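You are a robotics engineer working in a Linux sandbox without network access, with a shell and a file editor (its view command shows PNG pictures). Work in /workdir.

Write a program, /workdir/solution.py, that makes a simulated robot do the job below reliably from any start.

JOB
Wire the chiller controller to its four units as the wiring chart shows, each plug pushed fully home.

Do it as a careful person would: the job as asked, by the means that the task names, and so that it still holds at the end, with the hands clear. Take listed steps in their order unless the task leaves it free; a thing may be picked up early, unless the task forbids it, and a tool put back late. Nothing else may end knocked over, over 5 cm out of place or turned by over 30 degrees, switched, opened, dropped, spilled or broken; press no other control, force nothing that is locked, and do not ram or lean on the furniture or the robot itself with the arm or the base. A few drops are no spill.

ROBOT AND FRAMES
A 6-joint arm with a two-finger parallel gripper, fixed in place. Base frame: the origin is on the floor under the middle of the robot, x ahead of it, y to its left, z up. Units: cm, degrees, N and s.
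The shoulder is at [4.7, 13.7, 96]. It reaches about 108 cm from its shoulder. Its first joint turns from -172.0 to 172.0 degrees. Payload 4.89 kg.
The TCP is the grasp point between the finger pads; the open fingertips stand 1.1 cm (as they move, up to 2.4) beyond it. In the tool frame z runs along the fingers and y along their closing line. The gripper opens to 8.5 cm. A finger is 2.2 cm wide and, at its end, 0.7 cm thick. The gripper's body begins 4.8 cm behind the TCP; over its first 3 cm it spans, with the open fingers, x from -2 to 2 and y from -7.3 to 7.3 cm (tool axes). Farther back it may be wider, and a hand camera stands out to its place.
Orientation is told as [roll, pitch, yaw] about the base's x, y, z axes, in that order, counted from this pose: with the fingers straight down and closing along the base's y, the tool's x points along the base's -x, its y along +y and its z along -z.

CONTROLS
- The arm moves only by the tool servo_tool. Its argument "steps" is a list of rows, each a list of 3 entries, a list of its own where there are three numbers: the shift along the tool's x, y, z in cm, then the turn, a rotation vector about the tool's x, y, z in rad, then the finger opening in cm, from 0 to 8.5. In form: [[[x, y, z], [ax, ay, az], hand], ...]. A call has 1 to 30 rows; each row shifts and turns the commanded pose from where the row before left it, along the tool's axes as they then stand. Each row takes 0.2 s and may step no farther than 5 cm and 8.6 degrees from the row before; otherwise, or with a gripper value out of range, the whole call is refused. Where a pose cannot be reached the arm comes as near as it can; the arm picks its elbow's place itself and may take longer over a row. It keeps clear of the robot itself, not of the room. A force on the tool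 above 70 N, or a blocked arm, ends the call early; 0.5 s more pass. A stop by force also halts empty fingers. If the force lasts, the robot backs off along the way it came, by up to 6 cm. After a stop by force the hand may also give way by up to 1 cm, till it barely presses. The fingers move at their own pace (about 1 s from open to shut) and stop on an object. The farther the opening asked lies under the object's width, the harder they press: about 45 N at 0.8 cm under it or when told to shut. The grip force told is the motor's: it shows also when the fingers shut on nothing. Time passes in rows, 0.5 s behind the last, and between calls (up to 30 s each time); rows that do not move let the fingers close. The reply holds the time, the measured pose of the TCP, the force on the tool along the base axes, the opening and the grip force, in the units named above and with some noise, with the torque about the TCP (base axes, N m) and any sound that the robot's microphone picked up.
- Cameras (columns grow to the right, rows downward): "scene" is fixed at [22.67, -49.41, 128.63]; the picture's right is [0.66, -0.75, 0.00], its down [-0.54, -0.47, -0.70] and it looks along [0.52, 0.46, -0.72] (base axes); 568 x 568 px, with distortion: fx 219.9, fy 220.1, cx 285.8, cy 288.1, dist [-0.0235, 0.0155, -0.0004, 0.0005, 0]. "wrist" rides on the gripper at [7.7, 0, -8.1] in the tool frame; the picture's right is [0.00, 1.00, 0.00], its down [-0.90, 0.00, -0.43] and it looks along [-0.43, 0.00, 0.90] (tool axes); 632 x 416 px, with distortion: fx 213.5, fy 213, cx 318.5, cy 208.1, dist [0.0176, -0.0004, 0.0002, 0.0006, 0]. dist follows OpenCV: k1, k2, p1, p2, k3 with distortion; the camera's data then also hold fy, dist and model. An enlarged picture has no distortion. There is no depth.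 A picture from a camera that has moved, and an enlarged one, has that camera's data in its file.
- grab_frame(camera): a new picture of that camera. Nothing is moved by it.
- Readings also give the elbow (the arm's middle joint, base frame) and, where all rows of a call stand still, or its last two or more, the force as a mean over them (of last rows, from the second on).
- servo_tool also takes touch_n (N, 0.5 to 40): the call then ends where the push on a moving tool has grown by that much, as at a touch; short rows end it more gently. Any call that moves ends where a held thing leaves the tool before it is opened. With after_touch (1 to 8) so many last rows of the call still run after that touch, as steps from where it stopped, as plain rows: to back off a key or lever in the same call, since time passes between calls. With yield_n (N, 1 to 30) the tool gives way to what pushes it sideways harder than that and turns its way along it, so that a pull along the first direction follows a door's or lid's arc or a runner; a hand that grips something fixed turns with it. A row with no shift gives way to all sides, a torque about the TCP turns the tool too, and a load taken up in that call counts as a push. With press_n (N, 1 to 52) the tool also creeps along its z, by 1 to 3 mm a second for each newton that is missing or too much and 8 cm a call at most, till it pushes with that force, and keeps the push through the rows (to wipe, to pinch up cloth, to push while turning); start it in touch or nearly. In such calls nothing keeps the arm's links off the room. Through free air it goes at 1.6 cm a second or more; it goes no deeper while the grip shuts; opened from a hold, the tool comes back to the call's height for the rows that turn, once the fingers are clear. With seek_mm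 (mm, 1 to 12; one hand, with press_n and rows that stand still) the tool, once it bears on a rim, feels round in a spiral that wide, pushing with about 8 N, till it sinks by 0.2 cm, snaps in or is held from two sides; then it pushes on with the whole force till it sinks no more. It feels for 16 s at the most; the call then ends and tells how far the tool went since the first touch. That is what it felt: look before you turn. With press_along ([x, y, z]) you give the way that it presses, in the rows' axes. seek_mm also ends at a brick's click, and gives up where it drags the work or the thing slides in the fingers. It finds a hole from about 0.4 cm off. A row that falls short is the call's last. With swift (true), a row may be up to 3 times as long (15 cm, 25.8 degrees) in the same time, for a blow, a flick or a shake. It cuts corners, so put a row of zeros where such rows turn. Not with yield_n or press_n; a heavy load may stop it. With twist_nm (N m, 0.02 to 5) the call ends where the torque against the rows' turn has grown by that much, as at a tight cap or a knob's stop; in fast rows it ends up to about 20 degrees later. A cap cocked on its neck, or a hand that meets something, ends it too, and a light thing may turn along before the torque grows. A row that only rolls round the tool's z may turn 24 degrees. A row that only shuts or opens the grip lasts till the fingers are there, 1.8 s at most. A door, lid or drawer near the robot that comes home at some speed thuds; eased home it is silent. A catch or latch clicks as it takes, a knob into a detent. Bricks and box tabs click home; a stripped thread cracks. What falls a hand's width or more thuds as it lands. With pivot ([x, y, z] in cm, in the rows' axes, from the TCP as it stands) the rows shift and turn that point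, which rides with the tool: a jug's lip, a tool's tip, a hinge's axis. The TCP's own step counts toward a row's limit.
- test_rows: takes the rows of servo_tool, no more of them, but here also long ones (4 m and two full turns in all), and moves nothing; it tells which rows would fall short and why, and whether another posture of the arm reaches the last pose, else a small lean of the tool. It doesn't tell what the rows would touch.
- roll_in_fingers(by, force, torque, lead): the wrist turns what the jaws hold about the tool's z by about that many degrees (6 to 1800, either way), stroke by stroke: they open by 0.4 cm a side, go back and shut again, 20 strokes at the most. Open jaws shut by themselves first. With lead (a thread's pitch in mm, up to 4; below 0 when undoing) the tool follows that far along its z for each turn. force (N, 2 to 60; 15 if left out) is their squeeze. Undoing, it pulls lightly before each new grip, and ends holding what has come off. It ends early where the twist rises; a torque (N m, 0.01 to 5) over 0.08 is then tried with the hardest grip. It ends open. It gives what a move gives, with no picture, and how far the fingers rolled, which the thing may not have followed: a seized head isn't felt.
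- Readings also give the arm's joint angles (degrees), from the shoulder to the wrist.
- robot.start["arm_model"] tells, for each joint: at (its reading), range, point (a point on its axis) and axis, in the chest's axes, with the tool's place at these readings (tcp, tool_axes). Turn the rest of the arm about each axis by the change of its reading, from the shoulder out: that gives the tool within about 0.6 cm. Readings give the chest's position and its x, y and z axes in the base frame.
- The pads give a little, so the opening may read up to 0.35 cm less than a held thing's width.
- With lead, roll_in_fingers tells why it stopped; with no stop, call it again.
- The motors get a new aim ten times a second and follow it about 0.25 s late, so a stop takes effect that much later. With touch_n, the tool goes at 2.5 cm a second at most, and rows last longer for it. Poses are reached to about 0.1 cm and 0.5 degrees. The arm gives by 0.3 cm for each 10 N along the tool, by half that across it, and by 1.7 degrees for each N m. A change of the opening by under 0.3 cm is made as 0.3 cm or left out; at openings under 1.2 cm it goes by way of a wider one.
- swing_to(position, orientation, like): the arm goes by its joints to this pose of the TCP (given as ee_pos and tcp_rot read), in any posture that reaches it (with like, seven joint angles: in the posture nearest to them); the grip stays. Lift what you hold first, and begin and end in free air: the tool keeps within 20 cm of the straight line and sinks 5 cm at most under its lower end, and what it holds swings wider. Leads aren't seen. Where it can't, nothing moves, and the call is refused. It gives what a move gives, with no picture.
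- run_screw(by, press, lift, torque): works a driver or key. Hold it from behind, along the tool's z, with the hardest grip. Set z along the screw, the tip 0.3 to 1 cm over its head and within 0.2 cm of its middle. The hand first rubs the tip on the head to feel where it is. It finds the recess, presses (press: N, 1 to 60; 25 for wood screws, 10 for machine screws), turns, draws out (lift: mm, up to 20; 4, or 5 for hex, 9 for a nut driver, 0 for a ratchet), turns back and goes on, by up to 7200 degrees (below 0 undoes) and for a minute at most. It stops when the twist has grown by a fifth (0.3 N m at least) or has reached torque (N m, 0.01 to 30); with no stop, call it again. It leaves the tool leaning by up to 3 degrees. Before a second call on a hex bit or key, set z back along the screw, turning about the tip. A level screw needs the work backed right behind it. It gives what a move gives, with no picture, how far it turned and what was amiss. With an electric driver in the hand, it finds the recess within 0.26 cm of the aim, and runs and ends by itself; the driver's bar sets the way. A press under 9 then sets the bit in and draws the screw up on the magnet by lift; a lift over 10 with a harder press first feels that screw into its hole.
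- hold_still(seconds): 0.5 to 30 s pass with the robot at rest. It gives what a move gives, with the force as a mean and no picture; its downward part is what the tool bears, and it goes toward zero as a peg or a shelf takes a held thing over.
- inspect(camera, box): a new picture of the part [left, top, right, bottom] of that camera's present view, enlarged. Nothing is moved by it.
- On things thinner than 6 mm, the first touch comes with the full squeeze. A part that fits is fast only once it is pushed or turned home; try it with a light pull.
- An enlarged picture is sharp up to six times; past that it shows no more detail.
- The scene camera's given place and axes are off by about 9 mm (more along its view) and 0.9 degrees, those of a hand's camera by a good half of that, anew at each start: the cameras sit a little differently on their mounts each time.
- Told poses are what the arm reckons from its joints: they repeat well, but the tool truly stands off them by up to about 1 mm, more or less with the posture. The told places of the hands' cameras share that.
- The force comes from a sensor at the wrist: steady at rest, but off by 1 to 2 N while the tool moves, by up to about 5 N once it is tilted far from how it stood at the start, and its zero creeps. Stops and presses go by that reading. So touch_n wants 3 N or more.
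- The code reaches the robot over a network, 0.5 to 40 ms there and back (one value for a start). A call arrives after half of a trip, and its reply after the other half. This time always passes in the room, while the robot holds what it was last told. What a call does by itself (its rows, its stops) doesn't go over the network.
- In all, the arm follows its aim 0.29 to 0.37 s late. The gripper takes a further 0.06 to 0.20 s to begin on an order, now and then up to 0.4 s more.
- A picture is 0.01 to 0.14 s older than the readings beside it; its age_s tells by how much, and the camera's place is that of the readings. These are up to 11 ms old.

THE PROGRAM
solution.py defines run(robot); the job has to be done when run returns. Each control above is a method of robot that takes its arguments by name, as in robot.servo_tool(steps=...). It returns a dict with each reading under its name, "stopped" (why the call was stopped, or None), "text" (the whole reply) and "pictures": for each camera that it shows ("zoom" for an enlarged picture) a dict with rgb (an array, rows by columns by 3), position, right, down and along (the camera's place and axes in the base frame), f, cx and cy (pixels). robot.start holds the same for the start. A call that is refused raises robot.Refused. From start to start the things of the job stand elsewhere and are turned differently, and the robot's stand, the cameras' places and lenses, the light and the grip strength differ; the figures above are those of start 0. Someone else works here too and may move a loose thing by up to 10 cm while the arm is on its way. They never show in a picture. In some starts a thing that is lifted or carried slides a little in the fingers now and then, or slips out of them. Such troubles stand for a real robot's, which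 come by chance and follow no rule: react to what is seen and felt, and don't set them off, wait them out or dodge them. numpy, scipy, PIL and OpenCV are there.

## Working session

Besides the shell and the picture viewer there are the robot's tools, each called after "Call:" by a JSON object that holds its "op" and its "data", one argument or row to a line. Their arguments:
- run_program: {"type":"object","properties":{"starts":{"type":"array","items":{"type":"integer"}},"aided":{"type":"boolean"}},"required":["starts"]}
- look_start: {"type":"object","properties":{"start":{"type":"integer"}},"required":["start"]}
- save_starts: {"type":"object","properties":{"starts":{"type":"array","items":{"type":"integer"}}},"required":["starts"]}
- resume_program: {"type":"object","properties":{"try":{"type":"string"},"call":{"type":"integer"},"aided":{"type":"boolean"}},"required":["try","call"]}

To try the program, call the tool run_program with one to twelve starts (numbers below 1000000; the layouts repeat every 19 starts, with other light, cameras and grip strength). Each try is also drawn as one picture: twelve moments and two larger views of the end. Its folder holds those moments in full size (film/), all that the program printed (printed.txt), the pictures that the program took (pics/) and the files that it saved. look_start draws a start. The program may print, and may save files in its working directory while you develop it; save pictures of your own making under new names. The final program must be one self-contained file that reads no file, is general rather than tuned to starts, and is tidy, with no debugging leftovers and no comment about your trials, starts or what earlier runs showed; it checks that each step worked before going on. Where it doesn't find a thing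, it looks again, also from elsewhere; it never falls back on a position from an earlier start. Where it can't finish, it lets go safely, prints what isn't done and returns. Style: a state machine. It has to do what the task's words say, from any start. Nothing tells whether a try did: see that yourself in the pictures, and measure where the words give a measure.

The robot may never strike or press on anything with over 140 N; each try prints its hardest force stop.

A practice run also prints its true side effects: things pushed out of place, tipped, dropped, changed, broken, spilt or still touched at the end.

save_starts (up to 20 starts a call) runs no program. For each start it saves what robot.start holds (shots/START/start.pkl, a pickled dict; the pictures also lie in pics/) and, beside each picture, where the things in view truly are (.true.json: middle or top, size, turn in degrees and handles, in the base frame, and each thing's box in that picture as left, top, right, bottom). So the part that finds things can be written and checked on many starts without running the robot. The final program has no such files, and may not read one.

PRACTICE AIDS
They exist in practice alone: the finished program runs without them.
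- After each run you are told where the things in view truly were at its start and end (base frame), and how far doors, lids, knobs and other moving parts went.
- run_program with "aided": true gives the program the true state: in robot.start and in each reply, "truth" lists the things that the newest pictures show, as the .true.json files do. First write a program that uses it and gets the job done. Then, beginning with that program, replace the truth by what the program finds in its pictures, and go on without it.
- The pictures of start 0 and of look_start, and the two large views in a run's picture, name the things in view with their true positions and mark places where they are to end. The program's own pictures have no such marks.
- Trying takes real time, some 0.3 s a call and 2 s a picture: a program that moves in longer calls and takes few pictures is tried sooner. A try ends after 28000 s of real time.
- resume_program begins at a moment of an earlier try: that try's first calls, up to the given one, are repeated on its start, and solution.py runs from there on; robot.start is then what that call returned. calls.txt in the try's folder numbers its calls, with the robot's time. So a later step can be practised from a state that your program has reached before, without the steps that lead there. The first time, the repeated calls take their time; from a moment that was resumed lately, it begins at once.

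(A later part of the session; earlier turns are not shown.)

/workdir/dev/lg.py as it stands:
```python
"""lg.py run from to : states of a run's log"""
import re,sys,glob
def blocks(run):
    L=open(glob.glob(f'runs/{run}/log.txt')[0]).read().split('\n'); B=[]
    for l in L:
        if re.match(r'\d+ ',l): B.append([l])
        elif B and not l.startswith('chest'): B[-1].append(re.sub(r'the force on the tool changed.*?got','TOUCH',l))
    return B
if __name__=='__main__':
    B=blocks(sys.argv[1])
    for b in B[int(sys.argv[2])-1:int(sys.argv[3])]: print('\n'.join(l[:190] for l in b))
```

```bash
cd /workdir && python3 dev/cyc.py 015_start1 | cut -c1-150 | head -24; python3 dev/cyc.py 015_start3 | cut -c1-150 | head -24; python3 dev/cyc.py 015_start14
```

```text
== 015_start1 51 cycles
   5 b(-5.9,-14.5|-16,0)>aside{-7,39 -29,31 -7,23}
   13 g(-2.5,2.8|-36,-0)>aside{-11,-36 -29,-22 -25,1} g10/0/0.08/2.2 PULL_OUT
   18 g(-8.4,1.5|-17,0)>aside{-11,-36 -29,-22 -25,1} g20/0/0.55/3.2 pick_up:TOUCH !the fingers don't get to a
   23 g(-8.3,1.4|-18,-0)>aside{-11,-36 -29,-22 -25,1} g10/-20/0.08/2.9 PULL_OUT
   28 y(-2.2,17.0|29,-0)>aside{-11,-39 -29,-24 -25,-1} g20/-12/0.2/3.2
   36 r(-7.2,-31.2|-34,0)>S-7{-12,26 -21,5 -2,-7}
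   47 r(-9.6,24.0|60,0)>S18 g20/-22/0.55/3.2 z2.15/p7/c0.92 w1.69 aim[0.87 [0.0, 0.03, 0.03] [-1.3, -5.8, -0.1]]
   57 g(-14.0,-5.3|-33,-0)>S-2{-7,-31 -21,-14 -2,-2} g10/0/0.08/2.2 PULL_OUT
   62 g(-20.1,-2.9|-74,-0)>S-2{-7,-31 -21,-14 -2,-2} g10/0/0.08/2.2 PULL_OUT
   67 y(-11.4,-35.2|-31,0)>S7{-8,-21 -22,-3 -2,7}
   78 y(-9.0,-17.7|-54,0)>S-18 w1.69
   88 g(-21.9,6.4|-32,-0)>S-2{-7,-26 -23,-10 -2,-2} g10/0/0.08/2.2 PULL_OUT
   93 g(-25.1,10.3|-67,-0)>S-2{-7,-26 -23,-10 -2,-2} g10/0/0.08/2.2 PULL_OUT
   98 g(-24.4,21.5|-30,-1)>S-2{-7,-26 -23,-10 -2,-2} g25/-38/0.08/3.5 PULL_OUT
   103 g(-23.8,29.4|-50,-0)>S-2{-7,-26 -23,-10 -2,-2} g10/0/0.08/2.2 z1.31/p-6/c0.88 PULL_OUT
   108 g(-26.6,32.9|-88,0)>S-2{-7,-26 -23,-10 -2,-2} g10/0/0.08/2.2 PULL_OUT
   113 g(-25.2,41.7|-87,1)>S-2{-7,-26 -23,-10 -2,-2} g10/0/0.08/2.2 PULL_OUT
   118 g(-23.7,50.2|-41,0)>S-2{-7,-26 -23,-10 -2,-2} g20/0/0.55/3.2 pick_up:TOUCH !the fingers don't get to a
   123 g(-25.7,48.1|-84,0)>S-2{-7,-26 -23,-10 -2,-2} g10/0/0.08/2.2 PULL_OUT
   128 g(-26.1,48.7|-83,1)>S-2{-7,-26 -23,-10 -2,-2} g10/0/0.08/2.2 PULL_OUT !the fingers don't get to a
   133 g(-26.1,48.6|-83,1)>S-2{-7,-26 -23,-10 -2,-2} g10/20/0.08/2.9 PULL_OUT !the fingers don't get to a
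   138 g(-26.1,48.6|-83,1)>S-2{-7,-26 -23,-10 -2,-2} g10/0/0.08/2.2 PULL_OUT !the fingers don't get to a
   143 g(-24.0,50.8|-38,0)>S-2{-7,-26 -23,-10 -2,-2} g10/-38/0.08/3.5 PULL_OUT !the fingers don't get to a
== 015_start3 28 cycles
   5 b(-10.0,-4.3|-14,0)>aside{-7,34 -29,26 -14,44}
   13 g(-7.2,11.8|-100,-0)>aside{-25,9 -29,-14 -7,-22} g10/20/0.08/2.9 PULL_OUT
   18 g(-9.6,14.1|-32,-1)>aside{-7,-22 -29,-14 -25,9} g10/-20/0.08/2.9 z1.08/p-10/c0.91 PULL_OUT
   23 b(-8.9,32.2|4,-0)>S2{-7,13 -24,-2 -2,2} aim[0.87 [-0.02, -0.11, -0.05] [-0.2, -4.3, -0.3]]
   34 b(-8.1,13.8|56,0)>S30
   44 y(-27.3,12.7|4,0)>S7{-7,-12 -24,3 -2,7}
   55 y(-8.2,-9.0|-2,0)>S-18 w1.73
   65 g(-16.0,12.6|-34,-0)>aside{-14,34 -29,16 -7,24} g10/-20/0.08/2.9 PULL_OUT
   70 r(-13.4,-25.6|28,0)>S-7{-20,14 -24,-9 -2,-7} aim[0.89 [-0.02, -0.11, -0.04] [-0.5, -4.5, 0.5]]
   81 r(-19.4,10.7|83,0)>S18 w1.68
   91 g(-16.8,21.4|-68,0)>S-2{-7,-26 -23,-10 -2,-2} g10/0/0.08/2.2 PULL_OUT
   96 g(-18.0,30.8|-88,-0)>S-2{-7,-26 -23,-10 -2,-2} g20/0/0.55/3.2 pick_up:TOUCH !the fingers don't get to a
   101 g(-17.9,30.6|-85,-0)>S-2{-7,-26 -23,-10 -2,-2} g10/0/0.08/2.2 PULL_OUT
   106 g(-17.9,32.3|-88,0)>S-2{-7,-26 -23,-10 -2,-2} g10/0/0.08/2.2 PULL_OUT !the fingers don't get to a
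   111 g(-17.9,32.3|-87,-0)>S-2{-7,-26 -23,-10 -2,-2} g20/0/0.55/3.2 pick_up:TOUCH !the fingers don't get to a
   116 g(-17.9,32.3|-86,0)>S-2{-7,-26 -23,-10 -2,-2} g10/0/0.08/2.2 PULL_OUT !the fingers don't get to a
   121 g(-17.9,32.3|-87,0)>S-2{-7,-26 -23,-10 -2,-2} g20/0/0.55/3.2 pick_up:TOUCH !the fingers don't get to a
   126 g(-17.9,32.2|-86,-0)>S-2{-7,-26 -23,-10 -2,-2} g10/0/0.08/2.2 PULL_OUT !the fingers don't get to a
   131 g(-17.9,32.2|-85,0)>S-2{-7,-26 -23,-10 -2,-2} g20/0/0.55/3.2 pick_up:TOUCH !the fingers don't get to a
   136 g(-17.8,32.2|-85,0)>S-2{-7,-26 -23,-10 -2,-2} g10/0/0.08/2.2 PULL_OUT !the fingers don't get to a
   141 g(-17.8,32.2|-85,0)>S-2{-7,-26 -23,-10 -2,-2} g20/0/0.55/3.2 pick_up:TOUCH !the fingers don't get to a
   146 g(-17.8,32.1|-85,-0)>S-2{-7,-26 -23,-10 -2,-2} g10/38/0.08/3.5 PULL_OUT
   151 g(-13.5,38.8|-59,1)>S-2{-7,-26 -23,-10 -2,-2} g10/20/0.08/2.9 PULL_OUT
== 015_start14 14 cycles
   5 b(-9.5,-6.7|-30,0)>aside{-7,31 -29,38 -7,46}
   13 g(-4.5,5.5|-5,-0)>aside{-25,31 -29,8 -21,-13}
   21 g(-21.2,-12.9|-75,-0)>aside{-6,-35 -29,-39 -11,-24}
   29 y(-20.1,35.3|84,0)>S7{-7,-12 -24,3 -2,7}
   40 y(-7.3,-8.2|-19,0)>S-18
   50 b(-7.4,46.4|5,-0)>S2{-7,26 -23,10 -2,2}
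   61 b(-8.8,25.8|52,0)>S30 w1.73
   71 g(-6.0,-32.7|-6,-0)>aside{-7,39 -29,31 -7,23}
   79 r(-8.9,-21.9|-26,0)>S-7{-7,16 -24,-1 -2,-7} aim[0.75 [-0.07, 0.01, -0.01] [-0.0, -4.3, -0.2]]
   90 r(-9.0,12.9|57,0)>S18
   100 g(-8.5,33.8|24,-0)>S-2{-7,-26 -23,-10 -2,-2} aim[0.81 [-0.03, 0.02, -0.05] [-0.5, -5.3, -0.0]]
   111 g(-7.2,-22.3|-57,0)>S-30
   121 g(-7.2,-22.3|-58,-0)>aside
```

```bash
cd /workdir && wc -l src/*.py && cat src/a_head.py src/b_view.py src/c_arm.py
```

```text
  104 src/a_head.py
   88 src/b_view.py
  127 src/c_arm.py
   97 src/d_equipment.py
   85 src/e_chart.py
  172 src/f_plugs.py
  284 src/g_grasps.py
  586 src/h_job.py
   44 src/t_survey.py
   90 src/z_debug.py
 1677 total
"""Wire the chiller controller to its four units as the wiring chart shows.

The hand camera finds the controller, is calibrated on its ports, and reads the
chart and the units' labels. Then the leads are wired one by one. A lead is lifted
clear by one plug and laid down again on top of everything else, that plug going
into its port; then the other plug goes into its unit. Leads that would end up
under a fitted cable are laid aside first. At the end every plug is looked at.

Once the controller is found, everything is in the bench frame: the origin is on
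the bench under the middle of the controller's front, x runs into the sockets,
y to the left and z up. Lengths are in cm, forces in N and angles in degrees.
"""
import itertools
from collections import Counter
from functools import cache, cached_property

import cv2
import numpy as np
from scipy.optimize import least_squares, linear_sum_assignment
from scipy.spatial.transform import Rotation

AHEAD, LEFT, UP = np.eye(3)

# The arm, and the hand in the tool frame.
ARM_LENGTH = 95.0
WRIST_LENGTH = 22.0
CAMERA_PLACE = np.array([7.7, 0.0, -8.1])
CAMERA_SIGHT = np.array([-0.43, 0.0, 0.903])
PICTURE_SIZE = np.array([632, 416])
FINGER_ROW = 235
WIDE_OPEN = 8.5
FINGER_LENGTH = 2.4
WRIST_TURN = 140.0
GIVE = 0.03

# The equipment.
ROUGH_BENCH_HEIGHT = 75.0
REACH = 115.0
CONTROLLER_SIZE = np.array([8.0, 19.0, 9.6])
UNIT_SIZE = np.array([7.5, 8.0, 8.0])
UNIT_FITTING_HEIGHT = 17.0
CHART_BLOCK = (9.0, 25.0), (-22.0, 22.0), 27.0
LAYING_AREA = (-27.0, -6.5), (-39.0, 50.0)
PORT_PITCH = 4.4
SOCKET_HEIGHT = 3.0
HUE_BANDS = {"red": (-14, 13), "yellow": (39, 68), "green": (110, 165), "blue": (208, 238)}

# A plug, about the middle of its body, with x towards the pin.
BODY_HALF = np.array([1.5, 0.8, 0.85])
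BODY_ROUNDING = 0.3
PIN_LENGTH = 0.95
CONE_LENGTH = 1.2
CONE_RADII = (0.48, 0.3)

# A lead. It keeps a bend in its middle, so that it lies as a V of two legs.
CABLE_LENGTH = 42.0
LEG_LENGTH = 23.0
SLACK_SPAN = 27.0

# How far a plug may be from a guess, along and about its own axes.
LYING_SPREAD = (0.6, 0.6, 0.03, 1.0, 1.0, 15.0)
RESTING_SPREAD = (0.5, 0.5, 0.5, 12.0, 15.0, 10.0)
SETTLED_SPREAD = (0.2, 0.2, 0.03, 2.0, 1.0, 3.0)
HELD_SPREAD = (0.15, 0.15, 0.08, 1.0, 3.0, 1.5)
SEATED_SPREAD = (0.5, 0.1, 0.03, 5.0, 1.0, 2.0)

# Carrying and pushing.
CARRY_LANE = -10.0
CARRY_HEIGHT = 13.0
HOIST_HEIGHT = 52.0
HOIST_PITCH = 45.0
HANG_BACK = 6.5
STANDOFF = 1.8
SNAG_FORCE = 6.0
HARDEST_PUSH = 46.0
WIDEST_SEATED_GAP = 0.18


class Trouble(Exception):
    """The job cannot go on."""


def turned(yaw=0.0, pitch=0.0, roll=0.0):
    """Axes turned left by yaw, nose up by pitch and about their x by roll."""
    return Rotation.from_euler("xyz", [roll, -pitch, yaw], degrees=True).as_matrix()


def hand_axes(yaw=0.0, lean=0.0):
    """Tool axes with the fingers down, the camera facing yaw and the hand leaning back."""
    return turned(yaw, lean) @ np.diag([-1.0, 1.0, -1.0])


def bearing(vector):
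    return float(np.degrees(np.arctan2(vector[1], vector[0])))


def wrapped(angle):
    return (angle + 180.0) % 360.0 - 180.0


def disc(diameter):
    size = int(round(diameter)) | 1
    return cv2.getStructuringElement(cv2.MORPH_ELLIPSE, (size, size))


class View:
    """A picture with its camera, corrected for the mount's error and set in a frame."""

    def __init__(self, picture, origin=np.zeros(3), frame=np.eye(3), mount=np.zeros(6), white=np.ones(3)):
        told = np.column_stack([picture[key] for key in ("right", "down", "along")])
        told = frame.T @ Rotation.from_matrix(told).as_matrix()
        self.picture = picture
        self.eye = frame.T @ (picture["position"] - origin) + told @ mount[:3]
        self.axes = told @ Rotation.from_rotvec(mount[3:]).as_matrix()
        self.focal = np.array([picture["f"], picture.get("fy", picture["f"])])
        self.centre = np.array([picture["cx"], picture["cy"]])
        self.dist = np.array(picture.get("dist", np.zeros(5)), float)
        self.white = white

    @cached_property
    def rgb(self):
        return (self.picture["rgb"] / self.white).astype(np.float32)

    @cached_property
    def grey(self):
        return self.rgb.mean(axis=2)

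    def project(self, points):
        local = (np.asarray(points) - self.eye) @ self.axes
        depth = np.maximum(local[..., 2], 1e-3)
        x, y = np.clip(local[..., 0] / depth, -2.5, 2.5), np.clip(local[..., 1] / depth, -2.5, 2.5)
        k1, k2, p1, p2, _ = self.dist
        r = x * x + y * y
        gain = 1 + k1 * r + k2 * r * r
        bent = (x * gain + 2 * p1 * x * y + p2 * (r + 2 * x * x),
                y * gain + 2 * p2 * x * y + p1 * (r + 2 * y * y))
        return np.stack(bent, axis=-1) * self.focal + self.centre

    def meet(self, pixels, axis, level):
        """Where the pixels' rays meet the plane on which the given coordinate equals level."""
        flat = (np.reshape(pixels, (-1, 1, 2)) - self.centre) / self.focal
        flat = cv2.undistortPoints(flat, np.eye(3), self.dist).reshape(-1, 2)
        rays = np.column_stack([flat, np.ones(len(flat))]) @ self.axes.T
        runs = (level - self.eye[axis]) / rays[:, axis]
        return self.eye + rays * np.where(runs > 0, runs, 1e4)[:, None]

    def sample(self, image, points, outside=0.0):
        return sampled(image, self.project(points), outside)

    def shows(self, point, margin=12):
        pixel = self.project(point)
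        return bool(np.all(pixel > margin) and np.all(pixel < PICTURE_SIZE - margin))

    def colour_masks(self, least):
        hue, saturation, value = cv2.split(cv2.cvtColor(cv2.GaussianBlur(self.rgb, (0, 0), 0.6), cv2.COLOR_RGB2HSV))
        hue = (hue + 30) % 360 - 30
        vivid = (saturation > least) & (saturation * value > 22)
        return {colour: (vivid & (hue > low) & (hue < high)).astype(np.float32)
                for colour, (low, high) in HUE_BANDS.items()}

    @cached_property
    def masks(self):
        return self.colour_masks(0.36)

    @cached_property
    def vividness(self):
        """For each colour, a picture of how strongly it shows."""
        masks = self.colour_masks(0.3)
        anything, chroma = sum(masks.values()), np.ptp(self.rgb, axis=2)
        return {colour: cv2.GaussianBlur(chroma * cv2.dilate(mask, disc(5)) * (anything == mask), (0, 0), 0.8)
                for colour, mask in masks.items()}


def sampled(image, pixels, outside=0.0):
    pixels = pixels.astype(np.float32)
    return cv2.remap(image, pixels[..., 0], pixels[..., 1], cv2.INTER_LINEAR, borderValue=outside)


def plane_grid(middle, across, down, half_width, half_height, step):
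    """Points of a plane, laid out like the pixels of a picture."""
    columns, rows = (np.arange(-round(half / step), round(half / step) + 1) * step
                     for half in (half_width, half_height))
    return middle + columns[None, :, None] * across + rows[:, None, None] * down


def white_of(picture):
    """The colour that grey things have in this camera."""
    pixels = picture["rgb"].reshape(-1, 3).astype(float)
    top = pixels.max(axis=1)
    greys = pixels[(np.ptp(pixels, axis=1) < 0.25 * top) & (top > 50) & (top < 245)]
    return np.median(greys / greys.mean(axis=1, keepdims=True), axis=0) if len(greys) else np.ones(3)


class Arm:
    """Moves the hand to poses of the working frame and takes pictures in it."""

    def __init__(self, robot):
        self.robot = robot
        self.reading = robot.start
        self.origin, self.frame = np.zeros(3), np.eye(3)
        self.mount = np.zeros(6)
        self.white = white_of(robot.start["pictures"]["wrist"])
        self.opening = min(float(self.reading["width"]), WIDE_OPEN)
        self.goal, self.goal_axes = self.place, self.axes
        self.lens = robot.start["pictures"]["wrist"]

    def set_frame(self, origin, yaw):
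        """Work in a frame that is given in the present one."""
        turn = turned(yaw)
        self.goal, self.goal_axes = turn.T @ (self.goal - origin), turn.T @ self.goal_axes
        self.origin, self.frame = self.origin + self.frame @ origin, self.frame @ turn

    @property
    def place(self):
        return self.frame.T @ (np.array(self.reading["ee_pos"]) - self.origin)

    @property
    def axes(self):
        roll, pitch, yaw = self.reading["tcp_rot"]
        return self.frame.T @ turned(yaw, -pitch, roll) @ hand_axes()

    @property
    def force(self):
        return self.frame.T @ np.array(self.reading.get("mean force", self.reading["force"]))

    @property
    def width(self):
        return self.reading["width"]

    @property
    def base(self):
        return self.frame.T @ (np.array(self.robot.start["chest position"]) - self.origin)

    def within_reach(self, place, axes):
        """The pose, drawn towards the robot as far as is needed to reach it."""
        wrist = place - WRIST_LENGTH * axes[:, 2] - self.base
        radius, farthest = np.hypot(*wrist[:2]), np.sqrt(ARM_LENGTH ** 2 - wrist[2] ** 2)
        return place - wrist * [1, 1, 0] * max(1 - farthest / radius, 0), axes

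    def rows_through(self, poses, step, turn):
        rows, place, axes = [], self.goal, self.goal_axes
        for next_place, next_axes in poses:
            spin = Rotation.from_matrix(axes.T @ next_axes).as_rotvec()
            count = max(np.linalg.norm(next_place - place) / step, np.degrees(np.linalg.norm(spin)) / turn)
            count = max(1, int(np.ceil(count)))
            shift = (next_place - place) / count
            for _ in range(count):
                row = [(axes.T @ shift).tolist(), (spin / count).tolist(), self.opening]
                place, axes = place + shift, axes @ Rotation.from_rotvec(spin / count).as_matrix()
                rows.append((row, place, axes))
        return rows

    def still_row(self):
        return [[0.0, 0.0, 0.0], [0.0, 0.0, 0.0], self.opening]

    def follow(self, poses, step=4.0, turn=7.0, rest=2, **options):
        """Go through the poses in straight lines. False if the move was stopped."""
        rows = self.rows_through(poses, step, turn)
        per_call = 30 - rest
        for first in range(0, len(rows), per_call):
            part = rows[first:first + per_call]
            pause = [self.still_row()] * (rest if first + per_call >= len(rows) else 0)
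            self.reading = self.robot.servo_tool(steps=[row for row, _, _ in part] + pause, **options)
            self.goal, self.goal_axes = part[-1][1:]
            if self.reading["stopped"]:
                self.goal, self.goal_axes = self.place, self.axes
                return False
        return True

    def move(self, place, axes=None, **options):
        return self.follow([(place, self.goal_axes if axes is None else axes)], **options)

    def reach(self, place, axes, within=0.3, **options):
        """Go to a pose in free air, and make up for what the arm fell short by. False if it was stopped."""
        for _ in range(2):
            self.goal, self.goal_axes = self.place, self.axes
            if not self.move(place, axes, **options):
                return False
            if self.is_at(place, axes, within):
                break
        return True

    def is_at(self, place, axes, within):
        askew = np.degrees(Rotation.from_matrix(axes.T @ self.axes).magnitude())
        return np.linalg.norm(self.place - place) < within and askew < 1.0 + 2 * within

    def grip(self, opening):
        self.opening = float(opening)
        self.reading = self.robot.servo_tool(steps=[self.still_row()] * 3)

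    def heard(self, sound):
        return sound in str(self.reading.get("heard"))

    def view(self, picture):
        return View(picture, self.origin, self.frame, self.mount, self.white)

    def look(self, point=None, zoom=1.0):
        """A hand camera picture, enlarged round the point if one is given."""
        if point is None:
            return self.view(self.robot.grab_frame(camera="wrist")["pictures"]["wrist"])
        sight = self.frame @ self.axes
        camera = dict(self.lens, position=self.origin + self.frame @ self.place + sight @ CAMERA_PLACE,
                      right=sight[:, 1], along=sight @ CAMERA_SIGHT, down=np.cross(sight @ CAMERA_SIGHT, sight[:, 1]))
        half = PICTURE_SIZE / zoom / 2
        middle = np.clip(self.view(camera).project(point), half, PICTURE_SIZE - half)
        box = [int(round(edge)) for edge in (*(middle - half), *(middle + half))]
        return self.view(self.robot.inspect(camera="wrist", box=box)["pictures"]["zoom"])


def pose_facing(point, distance, yaw=0.0, lean=20.0):
    """The hand's pose that has the point in the middle of the camera's picture."""
    axes = hand_axes(yaw, lean)
    return point - axes @ (CAMERA_PLACE + distance * CAMERA_SIGHT), axes


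def pose_with_camera_at(eye, yaw=0.0, lean=0.0):
    axes = hand_axes(yaw, lean)
    return eye - axes @ CAMERA_PLACE, axes
```

```bash
cd /workdir && cat src/g_grasps.py
```

```text
def block_points(x, y, z, spacing):
    ranges = [np.linspace(low, high, int(np.ceil((high - low) / spacing)) + 1) for low, high in (x, y, z)]
    return np.array(list(itertools.product(*ranges)))


@cache
def hand_points(opening):
    """Points that fill the hand and the gap between its fingers, in the tool frame."""
    def across(half):
        return -half, half

    return np.vstack([block_points(across(1.1), across(opening / 2 + 0.75), (0.5, FINGER_LENGTH), 0.6),
                      block_points(across(1.3), across(opening / 2 + 1.5), (-1.4, 0.5), 1.0),
                      block_points(across(2.0), across(opening / 2 + 3.3), (-4.8, -1.4), 1.5),
                      block_points(across(2.0), across(7.0), (-7.8, -4.8), 1.5),
                      block_points(across(4.2), across(4.2), (-20.0, -7.8), 3.0),
                      block_points((-6.7, -4.0), across(3.0), (-13.2, -9.8), 2.0),
                      block_points((5.7, 9.7), across(2.2), (-10.3, -6.3), 2.0)])


def upright_block(x, y, top):
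    """An obstacle (middle, axes, half size) that stands on the bench."""
    low, high = np.array([x[0], y[0], -top]), np.array([x[1], y[1], top])
    return (low + high) / 2, np.eye(3), (high - low) / 2


def plug_block(plug):
    """The obstacle that a plug makes, with all that is under it."""
    middle = plug.at([(PIN_LENGTH - CONE_LENGTH) / 2, 0, 0]) * [1, 1, 0]
    half_length = BODY_HALF[0] + (PIN_LENGTH + CONE_LENGTH) / 2
    return middle, turned(plug.yaw), np.array([half_length - 0.3, BODY_HALF[1], plug.place[2] + BODY_HALF[2]])


def equipment_blocks(unit_sockets):
    depth, width, height = CONTROLLER_SIZE
    blocks = [upright_block((0, depth), (-width / 2, width / 2), height), upright_block(*CHART_BLOCK)]
    depth, width, height = UNIT_SIZE
    for x, y, _ in unit_sockets:
        blocks += [upright_block((x, x + depth), (y - width / 2, y + width / 2), height),
                   upright_block((x + 2.5, x + depth), (y - 2.5, y + 2.5), UNIT_FITTING_HEIGHT)]
    return blocks


def clearance(points, blocks):
    return min(np.linalg.norm(np.maximum(np.abs((points - middle) @ axes) - half, 0), axis=1).min()
               for middle, axes, half in blocks)


def hand_clearance(place, axes, opening, blocks):
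    return clearance(place + hand_points(opening) @ axes.T, blocks)


class Grasp:
    """A way to take a plug by its sides.

    front is where along the plug the fingers end, floor how far over the bench they
    stay, and twist how far the hand is turned from the plug, which the grip then turns."""

    def __init__(self, plug, front=0.9, lean=20.0, twist=0.0, floor=0.2, opening=3.2):
        self.plug, self.opening = plug, opening
        self.style = dict(front=front, lean=lean, twist=twist, floor=floor, opening=opening)
        sine, cosine = np.sin(np.radians(lean)), np.cos(np.radians(lean))
        self.aligned = Plug(plug.colour, plug.place, turned(plug.yaw + wrapped(2 * twist) / 2, plug.pitch))
        frame = self.aligned.axes @ turned(180 * (abs(twist) > 90))
        self.axes = frame @ hand_axes(0, lean)
        self.place = plug.place + frame @ [front - FINGER_LENGTH * sine - 1.1 * cosine, 0,
                                           floor + FINGER_LENGTH * cosine + 1.1 * sine - BODY_HALF[2]]
        self.place[2] += max(0.0, floor - self.fingertips()[..., 2].min())

    def fingertips(self):
        """Points of the area that the fingers' ends sweep as they shut."""
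        return plane_grid(self.place + FINGER_LENGTH * self.axes[:, 2], self.axes[:, 0], self.axes[:, 1],
                          1.2, self.opening / 2 + 0.85, 0.1)


def clutter_round(view, plug, cable=()):
    """A mask of the leads in a picture, without this plug and the given points of its cable."""
    outline = np.zeros(view.grey.shape, np.uint8)
    scale = view.focal[0] / np.linalg.norm(plug.place - view.eye)
    for surface in PLUG_SURFACES:
        cv2.fillConvexPoly(outline, cv2.convexHull(view.project(plug.at(surface)).round().astype(np.int32)), 1)
    if len(cable):
        cv2.polylines(outline, [view.project(cable).round().astype(np.int32)], False, 1, max(1, round(0.6 * scale)))
    own = view.masks[plug.colour] * cv2.dilate(outline, disc(0.45 * scale + 2))
    return sum(view.masks.values()) - own


def cable_behind(view, plug, length=16.0, step=0.5):
    """Points of the plug's cable, from the end of its cone on."""
    own = cv2.GaussianBlur(view.masks[plug.colour], (0, 0), 0.15 * view.focal[0] / view.eye[2])
    hidden = 0.4 * (sum(view.masks.values()) - view.masks[plug.colour])
    points, heading = [plug.at([-BODY_HALF[0] - CONE_LENGTH, 0, 0])], plug.yaw + 180
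    bends = np.arange(-32, 33, 2.0)
    while len(points) * step < length:
        ways = np.array([turned(heading + bend)[:, 0] for bend in bends])
        probes = points[-1] + ways[:, None] * np.linspace(0.3, 1.6, 8)[None, :, None]
        score = view.sample(np.maximum(own, hidden), probes).mean(axis=1) - 0.002 * np.abs(bends)
        if score.max() < 0.25:
            break
        heading += bends[score.argmax()]
        points.append(points[-1] + step * ways[score.argmax()])
    return np.array(points)


def share_on(view, clutter, grasp):
    """How much of the area that the fingers sweep is taken by leads."""
    return view.sample(clutter, grasp.fingertips() * [1, 1, 0] + 0.5 * UP).mean()


def is_possible(grasp, blocks):
    within_turn = abs(bearing(-grasp.axes[:, 0])) < WRIST_TURN
    return within_turn and hand_clearance(grasp.place, grasp.axes, grasp.opening, blocks) > 0.25


def is_covered(view, plug):
    top = plane_grid(plug.at([-0.2, 0, BODY_HALF[2]]), plug.axes[:, 0], plug.axes[:, 1], 1.2, 0.7, 0.1)
    return view.sample(clutter_round(view, plug), top).mean() > 0.03


def best_grasp(view, plug, blocks, turn=0):
    """The best grasp on the plug's body, from behind or (turn 180) from the front; None if there is none."""
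    if is_covered(view, plug):
        return None
    clutter, options = clutter_round(view, plug), []
    for lean, twist, opening in itertools.product((20, 27, 33), (0, -12, 12, -22, 22), (3.2, 2.5)):
        if opening > 3 or abs(twist) < 15:
            style = dict(lean=lean, twist=twist + turn, opening=opening)
            cost = 0.03 * (lean - 20) + 0.03 * abs(twist) + 0.4 * (3.2 - opening)
            taken = share_on(view, clutter, Grasp(plug, **style))
            options.append((cost, Grasp(plug, **style)) if taken < 0.004
                           else (cost + 0.6 + 4 * taken, Grasp(plug, floor=0.55, **style)))
    return cheapest_possible(options, blocks)


def best_pinch(view, plug, blocks, avoided):
    """The best hold on the plug's cone or cable, away from the avoided places; None if there is none."""
    cable = cable_behind(view, plug)
    clutter = clutter_round(view, plug, cable)
    spots = [Plug(plug.colour, cable[0], turned(plug.yaw))]
    spots += [Plug(plug.colour, cable[i], turned(bearing(cable[i - 2] - cable[i + 2]))) for i in range(3, len(cable) - 2, 2)]
    options = []
    for number, spot in enumerate(spots):
        spot.place[2] = BODY_HALF[2]
        tried = sum(np.linalg.norm(spot.place - place) < 1.8 for place in avoided)
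        for lean, twist in itertools.product((10, 25), (0, -20, 20, -38, 38, 180)):
            skew = abs(wrapped(2 * twist)) / 2
            grasp = Grasp(spot, front=1.05, lean=lean, twist=twist, floor=0.08, opening=2.2 + 0.035 * skew)
            cost = 0.12 * number + 0.015 * skew + 0.02 * lean + 0.6 * (twist == 180) + 3 * tried
            options.append((cost + 50 * share_on(view, clutter, grasp), grasp))
    return cheapest_possible(options, blocks)


def cheapest_possible(options, blocks):
    return next((grasp for _, grasp in sorted(options, key=lambda option: option[0]) if is_possible(grasp, blocks)), None)


def hanging_cable(first, second):
    """Roughly where a lead's cable comes to lie between two sockets."""
    span = second[1] - first[1]
    depth = 2.0 + 0.5 * np.sqrt(max(CABLE_LENGTH ** 2 - span ** 2, 0))
    along, knots = np.linspace(0, 1, 161), [0, 0.06, 0.14, 0.42, 0.5, 0.58, 0.86, 0.94, 1]
    x = np.interp(along, knots, [0, 5, 8, depth - 1, depth, depth - 1, 8, 5, 0])
    y = np.interp(along, knots, [0, 0, 0.04, 0.38, 0.5, 0.62, 0.96, 1, 1])
    return np.column_stack([-x, first[1] + span * y])


def heading_to(angles):
    """Level unit vectors for bearings."""
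    angles = np.radians(angles)
    return np.stack([np.cos(angles), np.sin(angles), np.zeros_like(angles)], axis=-1)


class BenchMap:
    """Where the leads lie, put together from pictures that look down on the bench."""

    STEP = 0.2

    def __init__(self, views, base):
        self.views, self.base = views, base
        self.grid = plane_grid(np.array([-18.0, 5, 0.5]), AHEAD, LEFT, 17.6, 50, self.STEP)
        self.nearest = np.argmin([np.abs(self.grid[..., 1] - view.eye[1]) for view in views], axis=0)
        self.leads = {colour: self.drawn([view.masks[colour] for view in views]) for colour in HUE_BANDS}

    def drawn(self, masks):
        layers = [view.sample(mask, self.grid) for view, mask in zip(self.views, masks)]
        return (np.choose(self.nearest, layers) > 0.4).astype(np.uint8)

    def cells(self, points):
        """Rows and columns of the map at these points."""
        columns, rows = np.round((np.asarray(points)[..., :2] - self.grid[0, 0, :2]) / self.STEP).astype(int).T
        return np.clip(rows, 0, self.grid.shape[0] - 1), np.clip(columns, 0, self.grid.shape[1] - 1)

    def view_of(self, point):
        return min(self.views, key=lambda view: abs(view.eye[1] - point[1]))

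    def cuts(self, upper, lower):
        """How often the upper lead cuts the lower one in two, as seen from above."""
        count, pieces, boxes, _ = cv2.connectedComponentsWithStats(self.leads[lower])
        large = (boxes[:, cv2.CC_STAT_AREA] * self.STEP ** 2 > 0.2) & (np.arange(count) > 0)
        bridges = cv2.dilate(self.leads[upper], disc(0.6 / self.STEP)) & cv2.dilate(self.leads[lower], disc(3 / self.STEP))
        joined = cv2.connectedComponents(self.leads[lower] | bridges)[1]
        return large.sum() - len(np.unique(joined[large[pieces]]))

    def lies_on(self, upper, lower):
        return self.cuts(upper, lower) > self.cuts(lower, upper)

    def room(self, masks, cables=()):
        """For each cell, how far it is from what the masks show and from the cables."""
        taken = sum(masks, np.zeros(self.grid.shape[:2], np.uint8))
        for cable in cables:
            taken[self.cells(cable)] = 1
        return cv2.distanceTransform((taken == 0).astype(np.uint8), cv2.DIST_L2, 5) * self.STEP

    def is_crossed(self, colour, cable):
        """Whether this lead lies where that cable is to come."""
        return np.sum(self.leads[colour] * (self.room([], [cable]) < 2.0)) * self.STEP ** 2 > 0.3

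    def astray(self, places, radius=ARM_LENGTH + 3):
        """How far the places are outside the area for laying plugs, or beyond that radius from the robot."""
        low, high = np.transpose(LAYING_AREA)
        outside = np.abs(places[..., :2] - np.clip(places[..., :2], low, high)).sum(axis=-1)
        return outside + np.maximum(np.linalg.norm((places - self.base)[..., :2], axis=-1) - radius, 0)

    def unfitness(self, plug):
        """For each cell, how bad a place for this plug it is."""
        room = self.room([self.drawn([clutter_round(view, plug, cable_behind(view, plug, 9.0)) for view in self.views])])
        return 2.0 * np.maximum(2.8 - room, 0) + np.maximum(4.0 - room, 0) + 3.0 * self.astray(self.grid)

    def clear_place(self, plug, wish, partner):
        """A clear place near the wish and within the cable's reach of the partner."""
        cost = self.unfitness(plug) + 0.2 * np.linalg.norm(self.grid - wish, axis=2)
        cost += 0.7 * np.maximum(np.linalg.norm(self.grid - partner, axis=2) - SLACK_SPAN, 0)
        return np.append(self.grid[np.unravel_index(cost.argmin(), cost.shape)][:2], BODY_HALF[2])

    def course_costs(self, colour, courses, loose, coming):
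        """How bad it is to lay a lead on each course: (free plug, bend, held plug).

        Its cable should miss the loose leads and the cables to come, its plugs the fitted leads too."""
        others = [other for other in HUE_BANDS if other != colour]
        cable_room = self.room([self.leads[other] for other in others if other in loose], coming)
        plug_room = self.room([self.leads[other] for other in others], coming)
        free, bend, held = courses.transpose(1, 0, 2)
        cost = 3.0 * self.astray(free) + 0.01 * np.abs([bearing(leg) for leg in free - bend])
        for share, end in itertools.product(np.linspace(0, 1, 12), (free, held)):
            cost += 0.06 * np.maximum(5.0 - cable_room[self.cells(bend + share * (end - bend))], 0) ** 2
        for share in (0.85, 1.0, 1.08):
            cost += 0.08 * np.maximum(5.0 - plug_room[self.cells(bend + share * (free - bend))], 0) ** 2
        return cost

    def course_aside(self, colour, loose, coming):
        """The best course for a lead that has to wait."""
        headings = np.arange(-100, 101, 10.0)
        x, y, first, second = np.array([choice for choice in itertools.product(
            (-29.0, -26.0), np.arange(*LAYING_AREA[1], 2.5), headings, headings) if abs(choice[2] - choice[3]) > 20]).T
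        bend = np.column_stack([x, y, np.zeros_like(x)])
        courses = np.stack([bend + LEG_LENGTH * heading_to(first), bend, bend + LEG_LENGTH * heading_to(second)], axis=1)
        cost = self.course_costs(colour, courses, loose, coming) + 0.01 * np.abs(second)
        return courses[np.argmin(cost + 3.0 * self.astray(courses[:, 2], ARM_LENGTH + 6))]

    def course_to(self, colour, port, unit, loose):
        """The best course for a lead whose held plug goes to the port and whose free one waits near the unit."""
        side = np.sign(unit[1] - port[1])
        swerve, heading = np.array(list(itertools.product(np.arange(-10, 31, 5.0), np.arange(20, 101, 5.0)))).T
        held = np.tile([-BODY_HALF[0], port[1], 0.0], (len(swerve), 1))
        bend = held - LEG_LENGTH * heading_to(-side * swerve)
        courses = np.stack([bend + LEG_LENGTH * heading_to(side * heading), bend, held], axis=1)
        cost = self.course_costs(colour, courses, loose, ()) + 0.01 * np.abs(swerve - 10)
        return courses[np.argmin(cost + 0.05 * np.linalg.norm(courses[:, 0] - unit, axis=1))]

    def best_draw(self, plug, hold):
        """The shift of a hold on the plug's cable that draws the plug to a clear place."""
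        unfitness, tether = self.unfitness(plug), np.linalg.norm(hold.place - plug.place)

        def cost(bend, length):
            end = hold.place - length * turned(hold.yaw + bend)[:, 0]
            away = plug.place - end
            landing = end + away * min(tether / np.linalg.norm(away), 1)
            astray = max(end[0] + 8, 0) + max(-28 - end[0], 0) + max(3.5 - np.linalg.norm(landing - plug.place), 0)
            return unfitness[self.cells(landing)] + 3 * astray + 0.12 * length + 0.015 * abs(bend)

        bend, length = min(itertools.product(range(-90, 91, 15), range(4, 17)), key=lambda option: cost(*option))
        return -length * turned(hold.yaw + bend)[:, 0]
```

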